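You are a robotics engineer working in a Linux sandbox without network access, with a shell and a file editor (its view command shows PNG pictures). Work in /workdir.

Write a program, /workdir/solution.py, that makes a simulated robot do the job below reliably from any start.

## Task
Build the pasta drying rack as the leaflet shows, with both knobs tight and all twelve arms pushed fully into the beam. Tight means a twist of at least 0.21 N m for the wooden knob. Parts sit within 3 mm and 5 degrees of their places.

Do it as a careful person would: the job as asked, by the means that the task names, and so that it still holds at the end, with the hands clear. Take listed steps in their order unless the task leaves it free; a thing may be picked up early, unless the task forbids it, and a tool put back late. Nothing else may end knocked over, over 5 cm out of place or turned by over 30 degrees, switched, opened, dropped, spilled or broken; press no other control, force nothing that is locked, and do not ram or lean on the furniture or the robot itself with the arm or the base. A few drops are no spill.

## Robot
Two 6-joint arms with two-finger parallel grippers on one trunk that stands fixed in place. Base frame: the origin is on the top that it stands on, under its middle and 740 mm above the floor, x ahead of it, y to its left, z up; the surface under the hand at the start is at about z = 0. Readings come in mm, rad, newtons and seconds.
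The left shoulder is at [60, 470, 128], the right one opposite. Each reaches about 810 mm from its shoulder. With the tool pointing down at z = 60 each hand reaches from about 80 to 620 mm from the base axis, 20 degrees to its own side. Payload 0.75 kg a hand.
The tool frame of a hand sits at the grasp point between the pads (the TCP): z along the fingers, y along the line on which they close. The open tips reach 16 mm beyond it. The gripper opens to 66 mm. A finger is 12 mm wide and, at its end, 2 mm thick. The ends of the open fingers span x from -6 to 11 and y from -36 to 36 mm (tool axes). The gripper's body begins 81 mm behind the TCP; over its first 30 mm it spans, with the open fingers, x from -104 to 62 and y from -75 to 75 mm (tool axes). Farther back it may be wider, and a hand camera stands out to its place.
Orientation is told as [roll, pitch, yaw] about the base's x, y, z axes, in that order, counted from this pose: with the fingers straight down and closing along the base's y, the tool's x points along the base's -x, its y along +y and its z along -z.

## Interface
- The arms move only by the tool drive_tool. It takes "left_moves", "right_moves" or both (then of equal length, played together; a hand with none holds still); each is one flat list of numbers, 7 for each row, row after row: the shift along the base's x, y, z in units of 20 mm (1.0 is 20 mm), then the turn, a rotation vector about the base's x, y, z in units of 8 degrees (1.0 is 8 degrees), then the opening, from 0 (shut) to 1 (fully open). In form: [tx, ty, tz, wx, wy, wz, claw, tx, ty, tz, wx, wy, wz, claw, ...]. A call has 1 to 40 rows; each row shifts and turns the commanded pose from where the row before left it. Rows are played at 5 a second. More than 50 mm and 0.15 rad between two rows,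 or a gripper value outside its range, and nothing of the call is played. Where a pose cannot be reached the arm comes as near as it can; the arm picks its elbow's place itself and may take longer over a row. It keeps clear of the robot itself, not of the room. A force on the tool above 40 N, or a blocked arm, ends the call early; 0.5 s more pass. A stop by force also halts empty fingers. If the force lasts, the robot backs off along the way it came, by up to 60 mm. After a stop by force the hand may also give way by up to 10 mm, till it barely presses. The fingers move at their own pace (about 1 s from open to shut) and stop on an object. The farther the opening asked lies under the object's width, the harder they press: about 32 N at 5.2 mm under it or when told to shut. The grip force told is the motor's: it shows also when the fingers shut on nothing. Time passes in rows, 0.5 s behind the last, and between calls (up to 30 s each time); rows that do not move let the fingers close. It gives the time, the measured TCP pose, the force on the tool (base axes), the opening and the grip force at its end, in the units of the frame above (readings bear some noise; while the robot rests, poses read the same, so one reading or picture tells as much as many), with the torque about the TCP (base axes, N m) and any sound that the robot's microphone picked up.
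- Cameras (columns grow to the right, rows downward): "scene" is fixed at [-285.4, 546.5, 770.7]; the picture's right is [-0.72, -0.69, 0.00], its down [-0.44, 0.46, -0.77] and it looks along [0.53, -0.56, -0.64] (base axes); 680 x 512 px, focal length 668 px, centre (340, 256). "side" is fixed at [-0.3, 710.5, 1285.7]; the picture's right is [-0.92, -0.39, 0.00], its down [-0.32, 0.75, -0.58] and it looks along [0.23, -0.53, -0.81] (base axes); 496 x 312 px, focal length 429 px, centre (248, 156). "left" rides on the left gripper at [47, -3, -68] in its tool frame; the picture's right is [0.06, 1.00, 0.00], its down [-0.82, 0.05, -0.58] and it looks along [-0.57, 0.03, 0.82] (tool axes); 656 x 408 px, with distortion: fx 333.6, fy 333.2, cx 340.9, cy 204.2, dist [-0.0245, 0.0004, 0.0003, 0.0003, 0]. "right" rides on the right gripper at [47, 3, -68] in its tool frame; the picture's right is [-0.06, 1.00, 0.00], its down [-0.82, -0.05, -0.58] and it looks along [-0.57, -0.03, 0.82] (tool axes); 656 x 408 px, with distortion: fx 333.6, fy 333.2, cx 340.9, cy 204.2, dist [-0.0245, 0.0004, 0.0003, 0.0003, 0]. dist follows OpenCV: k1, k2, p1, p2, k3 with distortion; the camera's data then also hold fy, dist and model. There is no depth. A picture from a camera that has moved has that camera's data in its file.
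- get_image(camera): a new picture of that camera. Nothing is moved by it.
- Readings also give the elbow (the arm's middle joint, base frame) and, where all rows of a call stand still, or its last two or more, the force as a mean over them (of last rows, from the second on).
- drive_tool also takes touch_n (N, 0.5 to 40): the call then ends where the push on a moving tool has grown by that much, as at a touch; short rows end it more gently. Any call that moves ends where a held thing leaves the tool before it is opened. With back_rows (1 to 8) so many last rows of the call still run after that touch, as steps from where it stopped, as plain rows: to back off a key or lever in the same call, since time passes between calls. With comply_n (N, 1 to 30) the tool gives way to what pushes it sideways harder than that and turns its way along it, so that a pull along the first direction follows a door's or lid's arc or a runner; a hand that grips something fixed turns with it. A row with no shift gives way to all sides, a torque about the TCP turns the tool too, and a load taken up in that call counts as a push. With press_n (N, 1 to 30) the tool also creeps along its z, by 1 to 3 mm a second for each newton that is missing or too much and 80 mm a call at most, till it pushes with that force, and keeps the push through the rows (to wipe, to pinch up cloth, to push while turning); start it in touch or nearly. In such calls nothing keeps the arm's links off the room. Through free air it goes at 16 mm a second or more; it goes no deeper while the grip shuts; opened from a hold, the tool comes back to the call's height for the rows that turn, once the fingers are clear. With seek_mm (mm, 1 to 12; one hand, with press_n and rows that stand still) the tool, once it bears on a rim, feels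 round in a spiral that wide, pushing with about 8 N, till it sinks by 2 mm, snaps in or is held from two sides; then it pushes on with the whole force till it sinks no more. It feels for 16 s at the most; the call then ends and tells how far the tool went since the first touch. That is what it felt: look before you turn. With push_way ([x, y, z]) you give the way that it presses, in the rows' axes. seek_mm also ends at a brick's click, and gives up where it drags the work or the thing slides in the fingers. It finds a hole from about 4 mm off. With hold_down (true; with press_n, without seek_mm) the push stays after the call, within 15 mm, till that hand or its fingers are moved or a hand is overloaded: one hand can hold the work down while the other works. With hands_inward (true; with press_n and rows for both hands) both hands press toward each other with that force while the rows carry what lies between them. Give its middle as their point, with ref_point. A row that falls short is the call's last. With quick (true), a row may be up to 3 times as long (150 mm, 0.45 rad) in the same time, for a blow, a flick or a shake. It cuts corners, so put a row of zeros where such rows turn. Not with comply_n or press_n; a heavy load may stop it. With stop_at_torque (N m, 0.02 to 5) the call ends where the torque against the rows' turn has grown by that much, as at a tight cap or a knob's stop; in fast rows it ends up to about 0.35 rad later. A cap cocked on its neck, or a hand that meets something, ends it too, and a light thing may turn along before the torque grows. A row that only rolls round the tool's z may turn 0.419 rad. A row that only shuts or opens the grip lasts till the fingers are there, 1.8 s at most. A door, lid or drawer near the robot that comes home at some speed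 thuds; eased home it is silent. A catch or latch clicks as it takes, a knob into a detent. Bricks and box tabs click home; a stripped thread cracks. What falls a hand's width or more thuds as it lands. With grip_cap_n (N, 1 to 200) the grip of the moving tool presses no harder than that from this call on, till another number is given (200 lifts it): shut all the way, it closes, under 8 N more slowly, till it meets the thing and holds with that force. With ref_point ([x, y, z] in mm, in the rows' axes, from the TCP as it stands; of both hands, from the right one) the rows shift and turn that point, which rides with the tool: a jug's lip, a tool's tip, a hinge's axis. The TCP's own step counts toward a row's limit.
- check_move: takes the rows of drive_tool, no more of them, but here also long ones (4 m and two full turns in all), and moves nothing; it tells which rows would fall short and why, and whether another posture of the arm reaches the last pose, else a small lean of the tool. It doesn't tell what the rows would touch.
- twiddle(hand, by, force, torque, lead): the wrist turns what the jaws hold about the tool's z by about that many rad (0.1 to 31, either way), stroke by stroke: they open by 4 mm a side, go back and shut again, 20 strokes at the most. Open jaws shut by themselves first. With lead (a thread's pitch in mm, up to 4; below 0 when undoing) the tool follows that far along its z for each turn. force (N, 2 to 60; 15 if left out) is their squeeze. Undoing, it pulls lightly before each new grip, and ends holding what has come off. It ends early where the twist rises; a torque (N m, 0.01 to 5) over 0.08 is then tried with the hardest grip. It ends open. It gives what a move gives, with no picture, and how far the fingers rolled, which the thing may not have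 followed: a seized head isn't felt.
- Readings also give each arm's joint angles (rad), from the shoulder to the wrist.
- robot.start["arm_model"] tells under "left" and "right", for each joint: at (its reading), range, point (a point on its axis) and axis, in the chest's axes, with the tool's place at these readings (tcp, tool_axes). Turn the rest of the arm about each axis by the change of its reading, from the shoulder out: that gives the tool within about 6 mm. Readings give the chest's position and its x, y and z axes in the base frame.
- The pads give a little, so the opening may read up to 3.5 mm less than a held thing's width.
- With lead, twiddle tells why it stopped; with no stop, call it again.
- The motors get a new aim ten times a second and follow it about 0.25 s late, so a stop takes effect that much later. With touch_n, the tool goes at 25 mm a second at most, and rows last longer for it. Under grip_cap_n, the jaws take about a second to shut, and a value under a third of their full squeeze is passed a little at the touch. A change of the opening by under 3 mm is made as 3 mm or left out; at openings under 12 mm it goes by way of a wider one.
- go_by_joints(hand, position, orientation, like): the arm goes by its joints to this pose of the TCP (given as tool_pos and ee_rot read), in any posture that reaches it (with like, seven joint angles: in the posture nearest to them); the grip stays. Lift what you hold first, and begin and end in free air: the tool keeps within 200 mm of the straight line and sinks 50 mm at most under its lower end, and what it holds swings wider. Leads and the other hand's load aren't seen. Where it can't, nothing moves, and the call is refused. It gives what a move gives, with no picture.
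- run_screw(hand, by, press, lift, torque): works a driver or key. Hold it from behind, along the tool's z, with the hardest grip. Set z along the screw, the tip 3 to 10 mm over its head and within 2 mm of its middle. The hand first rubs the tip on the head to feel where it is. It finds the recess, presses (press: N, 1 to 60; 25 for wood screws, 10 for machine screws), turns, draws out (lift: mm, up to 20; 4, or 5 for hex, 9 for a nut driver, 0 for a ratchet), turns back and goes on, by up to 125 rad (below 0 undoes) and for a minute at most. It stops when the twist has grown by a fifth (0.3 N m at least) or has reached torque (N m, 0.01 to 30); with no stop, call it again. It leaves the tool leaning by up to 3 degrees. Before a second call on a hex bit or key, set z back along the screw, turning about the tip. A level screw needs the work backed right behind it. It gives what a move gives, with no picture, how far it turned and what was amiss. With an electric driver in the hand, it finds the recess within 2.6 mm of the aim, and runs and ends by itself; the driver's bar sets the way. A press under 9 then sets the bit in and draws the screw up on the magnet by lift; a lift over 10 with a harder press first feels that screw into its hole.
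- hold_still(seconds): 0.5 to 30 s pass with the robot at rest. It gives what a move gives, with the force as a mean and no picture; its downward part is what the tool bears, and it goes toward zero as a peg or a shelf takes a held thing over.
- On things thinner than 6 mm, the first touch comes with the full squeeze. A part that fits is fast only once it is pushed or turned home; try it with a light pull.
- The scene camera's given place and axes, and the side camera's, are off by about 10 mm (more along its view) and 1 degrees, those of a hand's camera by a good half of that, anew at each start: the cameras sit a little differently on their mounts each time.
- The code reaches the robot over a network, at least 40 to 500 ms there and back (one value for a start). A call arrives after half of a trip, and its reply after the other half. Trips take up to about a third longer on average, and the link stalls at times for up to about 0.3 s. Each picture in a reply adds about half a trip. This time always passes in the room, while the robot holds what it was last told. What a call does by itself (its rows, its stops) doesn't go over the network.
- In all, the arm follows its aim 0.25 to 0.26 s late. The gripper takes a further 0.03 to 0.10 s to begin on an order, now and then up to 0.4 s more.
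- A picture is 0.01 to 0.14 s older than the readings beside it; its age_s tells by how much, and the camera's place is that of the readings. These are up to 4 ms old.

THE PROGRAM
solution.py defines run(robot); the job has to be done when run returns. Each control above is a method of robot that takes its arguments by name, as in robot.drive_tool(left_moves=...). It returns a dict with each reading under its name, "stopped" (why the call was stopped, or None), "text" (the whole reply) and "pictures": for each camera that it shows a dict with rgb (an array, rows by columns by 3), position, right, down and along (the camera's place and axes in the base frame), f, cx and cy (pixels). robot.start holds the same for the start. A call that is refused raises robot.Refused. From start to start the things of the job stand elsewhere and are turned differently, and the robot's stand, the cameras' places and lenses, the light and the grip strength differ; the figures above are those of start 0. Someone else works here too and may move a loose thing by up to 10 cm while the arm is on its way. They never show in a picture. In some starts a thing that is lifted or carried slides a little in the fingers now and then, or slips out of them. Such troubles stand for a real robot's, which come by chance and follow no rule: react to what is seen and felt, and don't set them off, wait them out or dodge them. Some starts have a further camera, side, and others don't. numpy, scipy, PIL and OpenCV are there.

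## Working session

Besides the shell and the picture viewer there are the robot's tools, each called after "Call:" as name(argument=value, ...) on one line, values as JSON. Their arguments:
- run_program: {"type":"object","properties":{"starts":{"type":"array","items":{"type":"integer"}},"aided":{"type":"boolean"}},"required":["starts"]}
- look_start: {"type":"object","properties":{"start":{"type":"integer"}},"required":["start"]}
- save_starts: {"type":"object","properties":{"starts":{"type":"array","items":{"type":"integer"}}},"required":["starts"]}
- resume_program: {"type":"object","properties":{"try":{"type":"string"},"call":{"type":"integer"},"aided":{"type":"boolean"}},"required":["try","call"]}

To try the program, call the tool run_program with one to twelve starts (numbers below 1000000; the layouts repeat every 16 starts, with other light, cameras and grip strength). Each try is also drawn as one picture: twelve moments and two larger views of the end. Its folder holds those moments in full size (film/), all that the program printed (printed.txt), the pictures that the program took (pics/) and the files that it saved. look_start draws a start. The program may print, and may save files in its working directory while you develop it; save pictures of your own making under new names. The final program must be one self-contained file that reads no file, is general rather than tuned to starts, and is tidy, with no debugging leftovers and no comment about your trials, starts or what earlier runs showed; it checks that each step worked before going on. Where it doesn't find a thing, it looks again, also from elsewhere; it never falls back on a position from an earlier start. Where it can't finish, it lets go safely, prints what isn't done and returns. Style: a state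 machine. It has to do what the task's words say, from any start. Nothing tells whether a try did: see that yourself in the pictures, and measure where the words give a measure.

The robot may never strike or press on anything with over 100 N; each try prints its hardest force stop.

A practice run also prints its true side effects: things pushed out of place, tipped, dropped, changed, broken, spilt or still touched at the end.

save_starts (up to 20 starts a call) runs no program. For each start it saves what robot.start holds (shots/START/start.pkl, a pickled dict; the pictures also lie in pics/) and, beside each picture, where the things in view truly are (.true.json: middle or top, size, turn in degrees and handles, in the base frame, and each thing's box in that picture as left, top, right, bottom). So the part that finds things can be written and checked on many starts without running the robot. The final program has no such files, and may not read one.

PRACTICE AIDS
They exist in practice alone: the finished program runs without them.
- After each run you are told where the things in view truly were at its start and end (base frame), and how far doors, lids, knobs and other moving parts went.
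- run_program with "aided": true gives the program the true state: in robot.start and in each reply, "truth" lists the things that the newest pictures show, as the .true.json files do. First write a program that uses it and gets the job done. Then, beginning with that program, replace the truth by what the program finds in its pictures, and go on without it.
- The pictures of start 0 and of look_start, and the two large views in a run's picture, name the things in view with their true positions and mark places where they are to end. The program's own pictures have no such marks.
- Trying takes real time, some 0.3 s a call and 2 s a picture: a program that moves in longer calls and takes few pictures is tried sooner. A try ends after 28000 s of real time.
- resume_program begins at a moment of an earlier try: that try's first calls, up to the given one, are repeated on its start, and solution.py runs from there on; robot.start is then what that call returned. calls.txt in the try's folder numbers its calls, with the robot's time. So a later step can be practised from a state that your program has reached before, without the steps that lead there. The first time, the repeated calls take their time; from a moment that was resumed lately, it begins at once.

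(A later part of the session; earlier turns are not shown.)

```bash
cd /workdir && cat src/c_match.py src/d_arm.py src/e_belief.py
```

```text
from b_shapes import *  # dev


# ---------------------------------------------------------------- fitting shapes to pictures

class View:
    """A picture freed of lens distortion, with maps of its edges."""

    BINS = 8

    def __init__(self, picture):
        self.f = float(picture['f'])
        self.centre = np.array([picture['cx'], picture['cy']], float) - 0.5
        rgb = np.ascontiguousarray(picture['rgb'], dtype=np.uint8)
        self.h, self.w = rgb.shape[:2]
        if picture.get('dist') is not None:
            ideal = np.array([[self.f, 0, self.centre[0]], [0, self.f, self.centre[1]], [0, 0, 1]])
            real = ideal.copy()
            real[1, 1] = picture.get('fy', self.f)
            maps = cv2.initUndistortRectifyMap(real, np.array(picture['dist'], float), None, ideal,
                                               (self.w, self.h), cv2.CV_32FC1)
            rgb = cv2.remap(rgb, *maps, cv2.INTER_CUBIC, borderMode=cv2.BORDER_REPLICATE)
        self.rgb = rgb
        self.given = pose(Rotation.from_matrix(
            np.array([picture['right'], picture['down'], picture['along']], float).T).as_matrix(), picture['position'])
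        self.smooth = cv2.GaussianBlur(rgb.astype(np.float32), (0, 0), 0.7)
        self.floor = 0.2 * float(np.percentile(self.smooth[::4, ::4], 80)) + 2
        self.hidden = np.zeros((self.h, self.w), bool)
        self.maps = {}

    def project(self, points):
        return points[..., :2] / np.maximum(points[..., 2:], 1.0) * self.f + self.centre

    def rays(self, pixels):
        pixels = np.asarray(pixels, float)
        return np.concatenate([(pixels - self.centre) / self.f, np.ones(pixels.shape[:-1] + (1,))], -1)

    def shows(self, pixels, border=4):
        u, v = np.round(pixels).astype(int).T
        inside = (u >= border) & (u < self.w - border) & (v >= border) & (v < self.h - border)
        return inside & ~self.hidden[np.clip(v, 0, self.h - 1), np.clip(u, 0, self.w - 1)]

    def colours(self, pixels):
        flat = pixels.reshape(len(pixels), -1, 2).astype(np.float32)
        found = cv2.remap(self.smooth, flat, None, cv2.INTER_CUBIC, borderMode=cv2.BORDER_REPLICATE)
        return found.reshape(pixels.shape[:-1] + (3,))

    def edge_map(self, reach):
        """For each edge direction, how strong an edge lies within about `reach` pixels."""
        if not self.maps:
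            tone = np.log(cv2.GaussianBlur(self.smooth, (0, 0), 0.8) + self.floor)
            gx, gy = (cv2.Sobel(tone, cv2.CV_32F, *d, scale=1 / 8) for d in ((1, 0), (0, 1)))
            xx, yy, xy = (gx * gx).mean(2), (gy * gy).mean(2), (gx * gy).mean(2)
            power = np.hypot(xx - yy, 2 * xy) + 1e-12
            strength = power / (power + 0.02 ** 2) * np.sqrt(power / cv2.dilate(power, np.ones((3, 3))))
            strength[self.hidden] = 0
            cos2, sin2 = (xx - yy) / power, 2 * xy / power
            self.maps[0] = [(strength * np.maximum(cos2 * np.cos(a) + sin2 * np.sin(a), 0) ** 4).astype(np.float32)
                            for a in np.arange(self.BINS) * 2 * np.pi / self.BINS]
        if reach not in self.maps:
            kernel = np.ones((reach // 2 * 2 + 1,) * 2)
            stack = np.array([cv2.GaussianBlur(cv2.dilate(m, kernel), (0, 0), 0.5 * reach) for m in self.maps[0]])
            stack[:, self.hidden] = stack[:, [0, -1], :] = stack[:, :, [0, -1]] = 0.3
            self.maps[reach] = stack
        return self.maps[reach]

    def edges_near(self, pixels, normals, polarity, reach):
        """Offsets along the normals, and strengths, of the edges that cross them."""
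        offsets = np.arange(-reach - 1, reach + 1.01, 0.5)
        tangents = normals[:, ::-1] * [1, -1]
        grid = (pixels[:, None, None] + offsets[None, :, None, None] * normals[:, None, None]
                + np.array([-1.4, 0, 1.4])[None, None, :, None] * tangents[:, None, None])
        profile = self.colours(grid).mean(2)
        slope = profile[:, 2:] - profile[:, :-2]
        size = np.sqrt((slope ** 2).mean(2))
        size[slope.sum(2) * polarity[:, None] > 0] = 0
        before, here, after = size[:, :-2], size[:, 1:-1], size[:, 2:]
        place = offsets[2:-2] + 0.25 * (after - before) / np.maximum(2 * here - before - after, 1e-6)
        contrast = ((slope[:, 1:-1] / (profile[:, 2:-2] + self.floor)) ** 2).mean(2)
        peak = (here > before) & (here >= after)
        return np.where(peak, place, 99.0), peak * contrast / (contrast + 0.025 ** 2)


def blocked(shape, eye, points, slack=0.6):
    """Whether the shape's solids stand between the eye and each point (all in the shape's axes)."""
    rays = points - eye
    rays[np.abs(rays) < 1e-9] = 1e-9
    out = np.zeros(len(points), bool)
    for low, high in shape.boxes:
        t0, t1 = (low + slack - eye) / rays, (high - slack - eye) / rays
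        enter, leave = np.minimum(t0, t1).max(1), np.maximum(t0, t1).min(1)
        out |= (enter < leave) & (enter < 1) & (leave > 0)
    for a, b, radius in shape.rods:
        axis = unit(b - a)
        along, start = rays @ axis + 1e-9, (eye - a) @ axis
        across, offset = rays - along[:, None] * axis, eye - a - start * axis
        qa, qb = (across ** 2).sum(1) + 1e-9, across @ offset
        root = np.sqrt(np.maximum(qb ** 2 - qa * (offset @ offset - (radius - slack) ** 2), 0))
        t0, t1 = (slack - start) / along, (norm(b - a) - slack - start) / along
        enter = np.maximum((-qb - root) / qa, np.minimum(t0, t1))
        leave = np.minimum((-qb + root) / qa, np.maximum(t0, t1))
        out |= (enter < leave) & (enter < 1) & (leave > 0)
    return out


def outline_points(shape, eye, f, spacing=4.0):
    """Points on the edges that face the eye: places, tangents, dark sides and edge numbers."""
    groups = []

    def straight(a, b, dark):
        ra, rb = norm(a - eye), norm(b - eye)
        count = min(int(norm((a - eye) / ra - (b - eye) / rb) * f / spacing), 70)
        if count >= 1:
            t = (np.arange(count) + 1) / (count + 1)
            t = t * ra / (t * ra + (1 - t) * rb)
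            groups.append((a + t[:, None] * (b - a), np.tile(unit(b - a), (count, 1)), np.tile(dark, (count, 1))))

    for a, b, n1, n2, dark in shape.lines:
        if max(n1 @ (eye - a), n2 @ (eye - a)) >= 0:
            straight(a, b, dark)
    for a, b, radius in shape.rods:
        axis = unit(b - a)
        toward = eye - a - ((eye - a) @ axis) * axis
        lean = radius / max(norm(toward), 1e-6)
        if lean < 1:
            for s in (-1, 1):
                out = radius * (lean * unit(toward) + s * np.sqrt(1 - lean ** 2) * skew(axis) @ unit(toward))
                straight(a + out, b + out, np.zeros(3))
    for centre, axis, radius, hole in shape.rings:
        facing = axis @ unit(eye - centre)
        if hole and facing < 0.2:
            continue
        count = int(np.clip(2 * np.pi * radius * f / norm(eye - centre) / 3, 8, 48))
        angle = np.arange(count) * 2 * np.pi / count
        u = unit(skew(axis) @ [0.6, 0.5, 0.62])
        out = np.outer(np.cos(angle), u) + np.outer(np.sin(angle), skew(axis) @ u)
        if facing <= 0:
            out = out[out @ (eye - centre) > radius]
        groups.append((centre + radius * out, out @ skew(axis).T, -out * hole))
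    if not groups:
        return np.zeros((0, 3)), np.zeros((0, 3)), np.zeros((0, 3)), np.zeros(0, int)
    points, tangents, dark = (np.concatenate(part) for part in zip(*groups))
    return points, tangents, dark, np.repeat(np.arange(len(groups)), [len(g[0]) for g in groups])


class Outline:
    """The visible edge points of a shape at pose T in a camera's axes, and how they move with T."""

    def __init__(self, view, shape, T, others=()):
        eye = inv(T)[:3, 3]
        points, tangents, dark, edge = outline_points(shape, eye, view.f)
        seen = apply(T, points)
        keep = (seen[:, 2] > 25) & view.shows(view.project(seen)) & ~blocked(shape, eye, points)
        for other, back in others:
            keep[keep] = ~blocked(other, back[:3, 3], apply(back, seen[keep]), -0.5)
        self.points, self.edge, seen = points[keep], edge[keep], seen[keep]
        self.count = len(seen)
        self.pixels = view.project(seen)
        lens = np.zeros((self.count, 2, 3))
        lens[:, 0, 0] = lens[:, 1, 1] = view.f / seen[:, 2]
        lens[:, :, 2] = -view.f * seen[:, :2] / seen[:, 2:] ** 2
        lens = lens @ T[:3, :3]
        self.motion = np.concatenate([lens, np.cross(self.points[:, None], lens)], 2)
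        along = np.einsum('nij,nj->ni', lens, tangents[keep])
        self.normals = along[:, ::-1] * [-1, 1] / np.maximum(norm(along, axis=1, keepdims=True), 1e-9)
        self.polarity = np.sign(np.einsum('ni,nij,nj->n', self.normals, lens, dark[keep]))
        self.jacobian = np.einsum('ni,nij->nj', self.normals, self.motion)


class Fit:
    """A fitted pose T, with the measurement `rows @ xi = values` about it."""

    def __init__(self, T, rows=None, values=None, count=0, support=0.0, score=-np.inf):
        self.T, self.rows, self.values = T, rows, values
        self.count, self.support, self.score = count, support, score


def root(covariance):
    values, vectors = np.linalg.eigh(covariance)
    return vectors * np.sqrt(np.maximum(values, 1e-14))


def search(view, shape, T, covariance, others, rng, keep=3):
    """The best distinct poses of an annealed random search within the covariance."""
    outline = Outline(view, shape, T, others)
    if outline.count < 8:
        return []
    pick = rng.permutation(outline.count)[:220]
    scale = root(covariance)
    motion = (outline.motion[pick] @ scale).reshape(-1, 6)
    _, sizes, axes = np.linalg.svd(motion / np.sqrt(len(pick)), full_matrices=False)
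    if sizes[0] < 1.0:
        return []
    scale, motion = scale @ axes.T, (motion @ axes.T).astype(np.float32)
    normals = outline.normals[pick]
    bins = np.round(np.arctan2(normals[:, 1], normals[:, 0]) / np.pi * View.BINS).astype(int) % View.BINS
    origin = (outline.pixels[pick] + 0.5).astype(np.float32)
    tries = rng.normal(size=(3000 if sizes[0] > 8 else 800, 6)) * np.where(sizes > 1, 1.3, 0.5)
    for reach in [r for r in (12, 6, 6, 3, 3, 1, 1) if r <= max(sizes[0], 3)]:
        pixels = (origin + (tries.astype(np.float32) @ motion.T).reshape(len(tries), -1, 2)).astype(np.int32)
        votes = view.edge_map(reach)[bins, np.clip(pixels[..., 1], 0, view.h - 1),
                                     np.clip(pixels[..., 0], 0, view.w - 1)].mean(1)
        ranked = tries[np.argsort(0.004 * (tries ** 2).sum(1) - votes)[:300]]
        best = []
        while len(ranked) and len(best) < 10:
            best.append(ranked[0])
            ranked = ranked[norm((ranked - ranked[0]) * sizes, axis=1) > max(reach, 3)]
        jitter = rng.normal(size=(len(best), 70, 6)) * np.minimum(0.5 * reach / sizes, 0.5)
        jitter[:, 0] = 0
        tries = (np.array(best)[:, None] + jitter).reshape(-1, 6)
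    return [T @ step(scale @ z) for z in best[:keep]]


def refine(view, shape, start, expected, covariance, others):
    """Draws the shape's edges onto the picture's, from a pose within a few pixels."""
    T, pull = start, np.linalg.inv(covariance)
    for reach, widths in ((7, (3.0, 2.2, 1.6)), (4, (1.5, 1.1, 0.9)), (3, (0.8, 0.7, 0.7))):
        outline = Outline(view, shape, T, others)
        if outline.count < 8:
            return Fit(T)
        places, strengths = view.edges_near(outline.pixels, outline.normals, outline.polarity, reach)
        J, xi, prior = outline.jacobian, np.zeros(6), between(T, expected)
        for width in widths:
            votes = strengths ** 2 * np.exp(-0.5 * ((places - (J @ xi)[:, None]) / width) ** 2)
            total = votes.sum(1)
            aim, trust = (votes * places).sum(1) / (total + 1e-12), total / (total + 0.1)
            shared = np.bincount(outline.edge, trust)[outline.edge]
            weight = trust / (0.45 ** 2 + 0.22 ** 2 * shared)
            xi = np.linalg.solve(J.T @ (weight[:, None] * J) + pull, J.T @ (weight * aim) + pull @ prior)
        T = T @ step(xi)
    hit = (strengths * np.exp(-0.5 * (places - (J @ xi)[:, None]) ** 2)).max(1)
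    support = float(np.minimum(hit / 0.5, 1).mean())
    off = between(expected, T)
    fit = Fit(T, np.sqrt(weight)[:, None] * J, np.sqrt(weight) * (aim - J @ xi), outline.count, support,
              (support + hit.mean() - 0.6) * outline.count / (outline.count + 25) - 0.006 * off @ pull @ off)
    fit.outline, fit.residual, fit.trust, fit.hit = outline, aim - J @ xi, trust, hit  # dev
    return fit


def match(view, shape, expected, covariance, others=()):
    """The pose of a shape in a camera's axes that suits both the picture and the expectation."""
    starts = search(view, shape, expected, covariance, others, np.random.default_rng(0))
    fits = [refine(view, shape, start, expected, covariance, others) for start in starts + [expected]]
    return max(fits, key=lambda fit: fit.score)
from c_match import *  # dev


# ---------------------------------------------------------------- an arm's kinematics, from its shoulder

AXES = np.array([EZ, EY, EY, EX, EY, EX])
CROSS = np.array([skew(axis) for axis in AXES])
OFFSETS = np.array([(0, 0, 0), (0, 0, 0), (59.55, 0, 300), (300, 0, 0), (0, 0, 0), (0, 0, 0)])
FLANGE = pose(ry(np.pi / 2), (199.7, 0, 0))
LOW = np.array([-2.9, -1.6, 0.62, -2.9, 0.25, -2.9])
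HIGH = np.array([2.9, 1.17, 2.95, 2.9, 2.12, 2.9])


def links(q):
    """The poses of the six links, for one posture or a stack of them."""
    angle = (np.asarray(q) - [0, 0, np.pi / 2, 0, 0, 0])[..., None, None]
    T = np.zeros(angle.shape[:-2] + (4, 4))
    T[..., :3, :3] = np.eye(3) + np.sin(angle) * CROSS + (1 - np.cos(angle)) * (CROSS @ CROSS)
    T[..., :3, 3], T[..., 3, 3] = OFFSETS, 1
    for j in range(1, 6):
        T[..., j, :, :] = T[..., j - 1, :, :] @ T[..., j, :, :]
    return T


def fk(q):
    return links(q)[..., 5, :, :] @ FLANGE


def ik(T):
    """The elbow-up posture with the wrist bent forward, for one tool pose or a stack of them."""
    x, y, z = np.moveaxis(T[..., :3, 3] - FLANGE[0, 3] * T[..., :3, 2], -1, 0)
    upper, fore, crank = norm(OFFSETS[2]), norm(OFFSETS[3]), np.arctan2(OFFSETS[2, 0], OFFSETS[2, 2])
    bend = np.arccos(np.clip((x * x + y * y + z * z - upper ** 2 - fore ** 2) / (2 * upper * fore), -1, 1))
    lean = np.arctan2(np.hypot(x, y), z) - np.arctan2(fore * np.sin(bend), upper + fore * np.cos(bend))
    q = np.stack([np.arctan2(y, x), lean - crank, bend + crank] + [0 * x] * 3, -1)
    M = np.swapaxes(links(q)[..., 2, :3, :3], -1, -2) @ T[..., :3, :3] @ FLANGE[:3, :3].T
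    q[..., 3] = np.arctan2(M[..., 1, 0], -M[..., 2, 0])
    q[..., 4] = np.arccos(np.clip(M[..., 0, 0], -1, 1))
    q[..., 5] = np.arctan2(M[..., 0, 1], M[..., 0, 2])
    return q


def leeway(q):
    """How far the joint nearest to the end of its range is from there."""
    return np.minimum(q - LOW, HIGH - q).min(-1)


def jacobian(q):
    """How the tool moves, in its own axes, with each joint."""
    L = links(q)
    tool = L[5] @ FLANGE
    axes = np.einsum('jab,jb->ja', L[:, :3, :3], AXES)
    return np.concatenate([np.cross(axes, tool[:3, 3] - L[:, :3, 3]) @ tool[:3, :3], axes @ tool[:3, :3]], 1).T
from d_arm import *  # dev


# ---------------------------------------------------------------- what is known of where things are

class Node:
    """An estimated pose, given in the axes of its parent (or of the base frame)."""

    def __init__(self, T, parent=None):
        self.T, self.parent, self.index = T, parent, None

    def motion(self):
        return np.eye(6)

    def nudge(self, xi):
        self.T = self.T @ step(xi)

    @property
    def world(self):
        return self.T if self.parent is None else self.parent.world @ self.T

    @property
    def place(self):
        return self.world[:3, 3]


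class Linkage(Node):
    """An arm from shoulder to tool. What is estimated is how far its joint readings are off."""

    def __init__(self, parent):
        super().__init__(np.eye(4), parent)
        self.q, self.offsets = np.zeros(6), np.zeros(6)

    def read(self, q):
        self.q, self.T = q, fk(q + self.offsets)

    def motion(self):
        return jacobian(self.q + self.offsets)

    def nudge(self, xi):
        self.offsets = self.offsets + xi
        self.read(self.q)


class Belief:
    """One Kalman filter over a tree of poses: arms, cameras and parts."""

    def __init__(self):
        self.nodes, self.P = [], np.zeros((0, 0))

    def add(self, node, covariance):
        node.index = slice(len(self.P), len(self.P) + 6)
        self.nodes.append(node)
        self.P = np.pad(self.P, (0, 6))
        self.loosen(node, covariance)
        return node

    def loosen(self, node, covariance):
        self.P[node.index, node.index] += covariance

    def fade(self, node, keep, covariance):
        """Forgets part of what is known of a node, towards the given covariance."""
        self.P[node.index] *= keep
        self.P[:, node.index] *= keep
        self.loosen(node, (1 - keep ** 2) * covariance)

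    def reset(self, node, T, covariance, parent=None):
        node.T, node.parent = T, parent
        self.fade(node, 0.0, covariance)

    def locate(self, node):
        """A node's pose in the base frame, and how it moves with the state."""
        if node is None:
            return np.eye(4), np.zeros((6, len(self.P)))
        T, J = self.locate(node.parent)
        J = adjoint(inv(node.T)) @ J
        J[:, node.index] += node.motion()
        return T @ node.T, J

    def relative(self, origin, node):
        (A, JA), (B, JB) = self.locate(origin), self.locate(node)
        T = inv(A) @ B
        return T, JB - adjoint(inv(T)) @ JA

    def predict(self, origin, node):
        T, J = self.relative(origin, node)
        return T, J @ self.P @ J.T

    def attach(self, node, parent):
        """From now on the node rides with another parent."""
        T, J = self.relative(parent, node)
        node.T, node.parent = pose(rmat(rvec(T[:3, :3])), T[:3, 3]), parent
        self.P[node.index] = J @ self.P
        self.P[:, node.index] = self.P @ J.T

    def innovation(self, origin, node, fit, noise):
        T, J = self.relative(origin, node)
        axes, rows = np.linalg.qr(fit.rows)
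        H = rows @ J
        return H, axes.T @ fit.values - rows @ between(fit.T, T), np.eye(len(H)) + rows @ noise @ rows.T + H @ self.P @ H.T

    def surprise(self, origin, node, fit, noise):
        """The squared Mahalanobis distance of a measurement from what is expected."""
        _, miss, S = self.innovation(origin, node, fit, noise)
        return float(miss @ np.linalg.solve(S, miss))

    def measure(self, origin, node, fit, noise):
        H, miss, S = self.innovation(origin, node, fit, noise)
        gain = np.linalg.solve(S, H @ self.P).T
        change = gain @ miss
        self.P -= gain @ S @ gain.T
        self.P = (self.P + self.P.T) / 2 + np.diag((0.03 * change) ** 2)   # room for the error of linearising
        for each in self.nodes:
            each.nudge(change[each.index])

    def tell(self, origin, node, T, covariance):
        """Takes in that the node is at pose T from the origin."""
        self.measure(origin, node, Fit(T, np.linalg.inv(root(covariance)), np.zeros(6)), np.zeros((6, 6)))


def turned(covariance, R):
    """A pose covariance given in outer axes, in those of a thing whose orientation is R."""
    A = adjoint(pose(R.T))
    return A @ covariance @ A.T
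```

```bash
cd /workdir && cat src/f_hand.py src/g_room.py src/i_motion.py
```

```text
from e_belief import *  # dev


# ---------------------------------------------------------------- the hands

OPEN = 66.0                                                   # the widest gap between the fingers
PLAY = np.array([0.15, 0.6, 0.45, 0.15, 0.28, 0.22]) * DEG     # how far friction lets each joint trail its aim
LEVERS = np.array([520, 520, 430, 200, 220, 120])              # mm that the hand sweeps per radian of each joint
STIFFNESS = np.array([43, 265, 227, 10, 37, 10.4]) * 1000     # N mm per radian
SLACK = spread(0.7, 0.2)                                       # what the model of an arm leaves unexplained


class Trouble(Exception):
    """A step did not go as it should."""


def travel(a, b):
    return norm((a - b) * LEVERS, axis=-1)


def sag(q):
    """How far each joint's aim has to lead it to bear the arm's weight."""
    L = links(q)
    axes, origins = np.einsum('...jab,jb->...ja', L[..., :3, :3], AXES), L[..., :3, 3]
    gripper = origins[..., 5:, :] + 90 * L[..., 5:, :3, 0]
    moments = np.cross(axes, gripper - origins)[..., 2]
    moments[..., 1] += 0.8 * np.cross(axes[..., 1, :], origins[..., 2, :])[..., 2]
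    return moments * [0, 0.5, 0.5, 1.2, 0.6, 0] * DEG / 300


ARM_BALLS = {1: [(0, 0, z, 50) for z in range(135, 301, 55)],
             2: [(0, 0, 0, 62)] + [(x, 0, 0, 55) for x in range(60, 301, 60)],
             4: [(45, 0, 0, 46)]}
BODY_BALLS = [(0, -35, -98, 33), (0, 0, -110, 40), (0, 35, -98, 33), (53, 0, -76, 16), (32, 0, -88, 14),
              (-50, 0, -122, 24), (-82, 0, -110, 35)]
FINGER_BALLS = [(1, 1.5, 13, 3), (6, 1.5, 13, 3), (0, 3.5, 6, 4.5), (7, 3.5, 6, 4.5), (-2, 5.5, -3, 6), (7, 5.5, -3, 6),
                (-4, 9, -15, 8.5), (7, 9, -15, 8.5), (-7, 13, -30, 12), (6, 13, -30, 12), (0, 18, -55, 23), (0, 22, -85, 25)]


class Hand:
    """One arm with its gripper and camera: its readings, its estimated pose and the rows that move it."""

    def __init__(self, name, belief, start):
        self.name, self.belief = name, belief
        self.side = 1 if name == 'left' else -1
        self.stand = belief.add(Node(shift(60, 470 * self.side, 128)), spread((5, 5, 3), 0.4))
        self.linkage = belief.add(Linkage(self.stand), np.diag(np.square(np.array([1.2, 0.6, 0.6, 2.5, 1.8, 2.2]) * DEG)))
        self.tool = belief.add(Node(np.eye(4), self.linkage), SLACK)
        self.read(start)
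        mount = inv(self.tool.world) @ View(start['pictures'][name]).given
        self.camera = belief.add(Node(mount, self.tool), spread((3.5, 3.5, 6), 0.45))
        self.opening, self.load = OPEN, None
        self.aim, self.course, self.way, self.push = self.q + sag(self.q), self.q, np.zeros(6), np.zeros(6)

    @property
    def q(self):
        return self.linkage.q

    def read(self, reply):
        def reading(key):
            return np.array(reply[f'{self.name}_{key}'], float)

        q = reading('joint angles')[[0, 1, 3, 4, 5, 6]] * [-self.side, 1, 1, -self.side, 1, -self.side]
        told = pose(Rotation.from_euler('xyz', reading('ee_rot')).as_matrix() @ ry(np.pi),
                    reading('tool_pos') - (60, 470 * self.side, 128))
        weights = np.array([1, 1, 1, 200, 200, 200]) / 300
        J = weights[:, None] * jacobian(q)
        q = q + np.linalg.solve(J.T @ J + np.eye(6), J.T @ (weights * between(fk(q), told)))
        moved = travel(q, self.q)
        if moved > 1.2:
            keep = 0.85 * np.exp(-moved / 500)
            self.tool.T = step(keep * between(np.eye(4), self.tool.T))
            self.belief.fade(self.tool, keep, SLACK)
        else:
            self.belief.fade(self.tool, 0.98, SLACK)
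        self.linkage.read(q)
        self.gap, self.force, self.torque = float(reading('finger_gap')), reading('ft_force'), reading('torque')

    def posture(self, T):
        """The joint readings at which the tool truly is at T (one pose or a stack)."""
        return ik(inv(self.stand.T) @ T @ inv(self.tool.T)) - self.linkage.offsets

    def pose_at(self, q):
        return self.stand.T @ fk(q + self.linkage.offsets) @ self.tool.T

    def line(self, A, B):
        """Postures along the straight way between two tool poses."""
        xi = between(A, B)
        count = int(max(norm(xi[:3]) / 10, norm(xi[3:]) / 0.05)) + 2
        return self.posture(np.array([A @ step(t * xi) for t in np.linspace(0, 1, count)]))

    def balls(self, q, gap, extra=()):
        """Centres, for each of a stack of postures, and radii of balls that fill arm, gripper and fingers."""
        L = self.stand.T @ links(q + self.linkage.offsets)
        fingers = [(x, s * (gap / 2 + y), z, r) for x, y, z, r in FINGER_BALLS for s in (-1, 1)]
        groups = [(L[:, j], np.array(balls, float)) for j, balls in ARM_BALLS.items()]
        groups.append((L[:, 5] @ FLANGE @ self.tool.T, np.array(BODY_BALLS + fingers + list(extra))))
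        centres = [balls[:, :3] @ np.swapaxes(T[:, :3, :3], 1, 2) + T[:, None, :3, 3] for T, balls in groups]
        return np.concatenate(centres, 1), np.concatenate([balls[:, 3] for _, balls in groups])

    def forget_aim(self):
        """The robot has set its aim to where the arm stands."""
        self.aim, self.course, self.push = self.q.copy(), self.q.copy(), np.zeros(6)
        self.way = np.clip(-sag(self.q) / PLAY, -1, 1)

    def rows(self, path, speed, force=None, point=(0, 0, 0)):
        """Rows for drive_tool that lead the arm through these postures, ahead of its sag and friction.

        In free air they start from where the arm truly is. With a force, to be exerted at a point of the tool by
        the end, they carry on the course of the rows before, from which a touch may have kept the arm."""
        corners = [self.q if force is None and not self.push.any() else self.course] + list(path)
        fine = np.concatenate([np.linspace(a, b, int(travel(a, b) / 5) + 2 + 6 // len(path))[1:]
                               for a, b in zip(corners, corners[1:])])
        bias = self.aim - corners[0] - sag(corners[0]) - self.way * PLAY - self.push
        push = np.zeros(6)
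        if force is not None:
            pull = self.pose_at(fine[-1])[:3, :3].T @ force
            push = jacobian(fine[-1] + self.linkage.offsets).T @ np.concatenate([pull, np.cross(point, pull)]) / STIFFNESS
        aims, last = [self.aim], corners[0]
        for q, lead in zip(fine, sag(fine) + np.linspace(self.push, push, len(fine) + 1)[1:]):
            self.way = np.clip(self.way + (q - last) * LEVERS / 0.8, -1, 1)
            bias = bias * np.exp(-travel(q, last) / 300)
            aims.append(q + lead + self.way * PLAY + bias)
            last = q
        aims, self.aim, self.course, self.push = np.array(aims), aims[-1], fine[-1], push
        T = fk(aims)
        turns = np.arccos(np.clip((np.einsum('nij,nij->n', T[1:, :3, :3], T[:-1, :3, :3]) - 1) / 2, -1, 1))
        effort = np.max([norm(np.diff(T[:, :3, 3], axis=0), axis=1) / 46, turns / 0.138,
                         np.abs(np.diff(aims, axis=0)).max(1) / 0.22], 0)
        done = np.concatenate([[0], np.cumsum(effort + 1e-9)])
        count = int(done[-1] / speed) + 1
        paces = np.ones(1) if count == 1 and done[-1] < 0.3 else np.array([0.5] + [1] * (count - 1) + [0.5, 0.15])
        marks = np.concatenate([[0], np.cumsum(paces)]) * done[-1] / paces.sum()
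        T = fk(np.array([np.interp(marks, done, aim) for aim in aims.T]).T)
        return [self.row(B[:3, 3] - A[:3, 3], rvec(B[:3, :3] @ A[:3, :3].T)) for A, B in zip(T, T[1:])]

    def row(self, move=(0, 0, 0), turn=(0, 0, 0)):
        return [float(v) for v in (*np.divide(move, 20), *np.divide(turn, 8 * DEG), self.opening / OPEN)]
from f_hand import *  # dev
from scipy.sparse.csgraph import dijkstra


# ---------------------------------------------------------------- the room, and ways through it

COUNTS = {'base': 1, 'beam': 1, 'post': 2, 'foot': 2, 'arm': 12, 'knob': 2}
MARGIN = 20.0   # mm to keep from everything on a free move


class Part(Node):
    """A thing on the table. Once it is fitted, `seat` tells where."""

    def __init__(self, kind, T, parent):
        super().__init__(T, parent)
        self.kind, self.seat = kind, None

    @property
    def shape(self):
        return SHAPES[self.kind]

    def balls(self, T):
        balls = self.shape.balls()
        return np.column_stack([apply(T, balls[:, :3]), balls[:, 3]])


class Solids:
    """Rounded boxes to keep clear of."""

    def __init__(self):
        self.items = []

    def box(self, low, high, T=np.eye(4), radius=0.0):
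        self.items.append((inv(T @ shift(*np.add(low, high) / 2)), np.subtract(high, low) / 2, radius))

    def rod(self, a, b, radius):
        axis = unit(np.subtract(b, a))
        across = unit(np.cross(axis, [0.6, 0.5, 0.62]))
        self.box((0, 0, 0), (norm(np.subtract(b, a)), 0, 0), pose(np.array([axis, across, np.cross(axis, across)]).T, a), radius)

    def part(self, shape, T):
        for low, high in shape.boxes:
            self.box(low, high, T)
        for a, b, radius in shape.rods:
            inset = min(radius, norm(b - a) / 2 - 1) * unit(b - a)
            self.rod(*apply(T, [a + inset, b - inset]), 1.1 * radius)

    def distance(self, centres, radii):
        """The least distance of the balls from the solids, for each set of centres."""
        least = np.full(centres.shape[:-1], 500.0)
        for back, half, radius in self.items:
            out = np.abs(centres @ back[:3, :3].T + back[:3, 3]) - half
            least = np.minimum(least, np.sqrt((np.maximum(out, 0) ** 2).sum(-1)) + np.minimum(out.max(-1), 0) - radius)
        return (least - radii).min(-1)


class Room:
    """Everything that has been found, and what that leaves free for the arms."""

    def __init__(self, start):
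        self.belief = Belief()
        self.hands = [Hand(name, self.belief, start) for name in ('left', 'right')]
        self.cameras = {hand.name: hand.camera for hand in self.hands}
        self.cameras['scene'] = self.belief.add(Node(View(start['pictures']['scene']).given), spread((8, 8, 16), 0.9))
        self.parts, self.leaflet, self.trays = [], None, []
        self.back_wall, self.right_wall, self.left_bound = 800.0, -760.0, 345.0

    def other(self, hand):
        return self.hands[hand is self.hands[0]]

    def all(self, kind):
        return [part for part in self.parts if part.kind == kind]

    def missing(self, kind):
        return COUNTS[kind] - len(self.all(kind))

    @property
    def base(self):
        return self.all('base')[0]

    def fixtures(self):
        """Walls, the robot's own stands, the leaflet, the trays and the neighbouring work place."""
        solids = Solids()
        solids.box((self.back_wall, -2000, -100), (2000, 2000, 2000))
        solids.box((-2000, -2000, -100), (2000, self.right_wall, 2000))
        for x, y, z in ((200, self.left_bound, 40), (200, 500, 150), (470, 440, 270)):
            solids.box((x, y, -100), (2000, 2000, z))
        solids.rod((0, 0, 0), (0, 0, 50), 52)
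        solids.rod((0, 0, 50), (-180, 0, 585), 32)
        for hand in self.hands:
            x, y, _ = hand.stand.place
            solids.rod((x, y, 0), (x, y, 70), 75)
            solids.box((x - 200, y - 85, -20), (x + 85, y + 85, 0), radius=22)
        if self.leaflet is not None:
            solids.box((0, -212, 0), (6, 212, 302), self.leaflet.world @ pose(ry(30 * DEG)))
            solids.box((0, -212, 0), (190, 212, 4), self.leaflet.world)
        for T in self.trays:
            for x in (-45, 45):
                solids.box((x - 5, -125, -19), (x + 5, 125, -2), T)
        return solids

    def obstacles(self, skip=(), table=True, fixtures=True):
        solids = self.fixtures() if fixtures else Solids()
        if table:
            solids.box((-2000, -2000, -500), (2000, 2000, 0))
        for part in self.parts:
            if part not in skip:
                solids.part(part.shape, part.world)
        return solids

    def clearance(self, hand, q, solids, gap, extra=(), other=True):
        """How far the arm stays from the solids and from the other arm, for each of a stack of postures."""
        centres, radii = hand.balls(q, gap, extra)
        least = solids.distance(centres, radii)
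        if other:
            partner = self.other(hand)
            (theirs,), sizes = partner.balls(partner.q[None], partner.gap)
            squares = (centres ** 2).sum(-1)[..., None] + (theirs ** 2).sum(-1) - 2 * centres @ theirs.T
            least = np.minimum(least, ((np.sqrt(np.maximum(squares, 0)) - sizes).min(-1) - radii).min(-1))
        return least

    def route(self, hand, goal):
        """Postures that lead freely to the goal: the shortest way over a random road map, checked as needed."""
        solids = self.obstacles([hand.load])
        extra = () if hand.load is None else hand.load.balls(hand.load.T)
        gap, ends = max(hand.gap, hand.opening), np.array([hand.q, goal])
        at_ends = self.clearance(hand, ends, solids, gap, extra)

        def free(q):
            needed = np.minimum((at_ends - 2 + 0.12 * travel(q[:, None], ends)).min(1), MARGIN)
            return self.clearance(hand, q, solids, gap, extra) >= needed

        def passable(a, b):
            q = np.linspace(a, b, int(travel(a, b) / 14) + 2)
            return free(q[::5]).all() and free(q).all()

        if passable(*ends):
            return [goal]
        rng = np.random.default_rng(0)
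        for count, scatter in ((120, 0.25), (300, 0.6)):
            raised = hand.posture(np.array([shift(z=z) @ T for T in hand.pose_at(ends) for z in (40, 90, 160, 240)]))
            drawn = ends[0] + rng.uniform(-0.1, 1.1, (count, 1)) * (ends[1] - ends[0]) + rng.normal(0, scatter, (count, 6))
            drawn[:, 1] -= rng.uniform(0, 0.6, count)
            stops = np.clip(np.concatenate([raised, drawn]), LOW, HIGH)
            stops = np.concatenate([ends, stops[free(stops)]])
            lengths, checked = travel(stops[:, None], stops) + 30, set()
            for _ in range(150):
                total, before = dijkstra(lengths, indices=1, return_predecessors=True)
                if not np.isfinite(total[0]):
                    break
                way = [0]
                while way[-1] != 1:
                    way.append(before[way[-1]])
                for a, b in zip(way, way[1:]):
                    if (a, b) not in checked and not passable(stops[a], stops[b]):
                        lengths[a, b] = lengths[b, a] = np.inf
                        break
                    checked.add((a, b))
                else:
                    return list(stops[way[1:]])
        raise Trouble(f'no free way for the {hand.name} arm')
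from h_sight import *  # dev


# ---------------------------------------------------------------- moving and looking

BEST_RAY = unit([0, -0.2, 1])   # where in its picture a hand camera sees past the fingers best


def frame(z, y):
    """The orientation with this z axis and a y axis near the given one."""
    z = unit(z)
    x = unit(np.cross(y, z))
    return np.array([x, np.cross(z, x), z]).T


class Body:
    """The robot's controls, kept in step with what is known of the room."""

    def __init__(self, robot):
        self.robot, self.room = robot, Room(robot.start)
        self.belief = self.room.belief

    def call(self, control, **arguments):
        try:
            reply = getattr(self.robot, control)(**arguments)
        except self.robot.Refused as refusal:
            raise Trouble(f'{control} was refused: {refusal}')
        for hand in self.room.hands:
            hand.read(reply)
        return reply

    def drive(self, hand, rows, **options):
        for first in range(0, len(rows), 40):
            reply = self.call('drive_tool', **{f'{hand.name}_moves': sum(rows[first:first + 40], [])}, **options)
            if reply['stopped']:
                hand.forget_aim()
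                break
        return reply

    def move(self, hand, path, speed=1.0, force=None, point=(0, 0, 0)):
        stopped = self.drive(hand, hand.rows(path, speed, force, point))['stopped']
        if stopped:
            raise Trouble(f'the {hand.name} arm was stopped: {stopped}')

    def go(self, hand, goal):
        """Takes the arm to a posture, round all obstacles."""
        self.move(hand, self.room.route(hand, goal))

    def glide(self, hand, T, speed=0.4):
        """Takes the tool straight to a pose."""
        path = hand.line(hand.tool.world, T)
        if np.abs(np.diff(np.vstack([hand.q, path]), axis=0)).max() > 1:
            raise Trouble(f'the {hand.name} wrist cannot follow')
        self.move(hand, path[1:], speed)

    def press(self, hand, T, force=(0, 0, 0), point=(0, 0, 0), speed=0.12):
        """Steers the tool to a pose while it may be in touch with something, to bear on that with the force."""
        self.move(hand, hand.line(hand.pose_at(hand.course), T)[1:], speed, force, point)

    def settle(self, hand, T, tolerance=1.0, point=(0, 0, 0), tries=5):
        """Corrects the tool's pose till a point that rides with it is within the tolerance. Gives what is left."""
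        for left in range(tries, -1, -1):
            miss = between(hand.tool.world @ shift(*point), T @ shift(*point))
            error = max(norm(miss[:3]), 60 * norm(miss[3:]))
            note('settle', hand, miss, T)  # dev
            if error < tolerance or not left:
                return error
            self.move(hand, [hand.posture(T)], 0.3)

    def grip(self, hand, opening):
        hand.opening = opening
        return self.drive(hand, [hand.row()])

    def photograph(self, name):
        return Sight(self.room, name, self.robot.get_image(camera=name)['pictures'][name])

    def vantage(self, hand, point, distance, way=-EZ, unlike=None):
        """A free posture from which the hand's camera sees the point, looking about along `way`."""
        rng = np.random.default_rng(1)
        ways = np.array([unit(way + rng.normal(0, scatter, 3)) for scatter in np.linspace(0, 0.6, 400)])
        mount = inv(hand.camera.T @ pose(frame(BEST_RAY, EY)))
        q = hand.posture(np.array([pose(frame(d, rng.normal(size=3)), point - distance * d) for d in ways]) @ mount)
        cost = travel(q, hand.q) / 1000 + 1.5 * norm(ways - way, axis=1) ** 2
        if unlike is not None:
            cost += np.maximum(0, 1.2 - np.abs(q - unlike)[:, 5])
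        solids, fixtures = self.room.obstacles([hand.load]), self.room.fixtures()
        rays = point - np.linspace(40, distance, 30)[:, None] * ways[:, None]
        extra = () if hand.load is None else hand.load.balls(hand.load.T)
        good = ((leeway(q) > 0.05) & (fixtures.distance(rays, 10.0) > 0)
                & (self.room.clearance(hand, q, solids, OPEN, extra) > MARGIN + 10))
        return q[good][np.argmin(cost[good])] if good.any() else None
```

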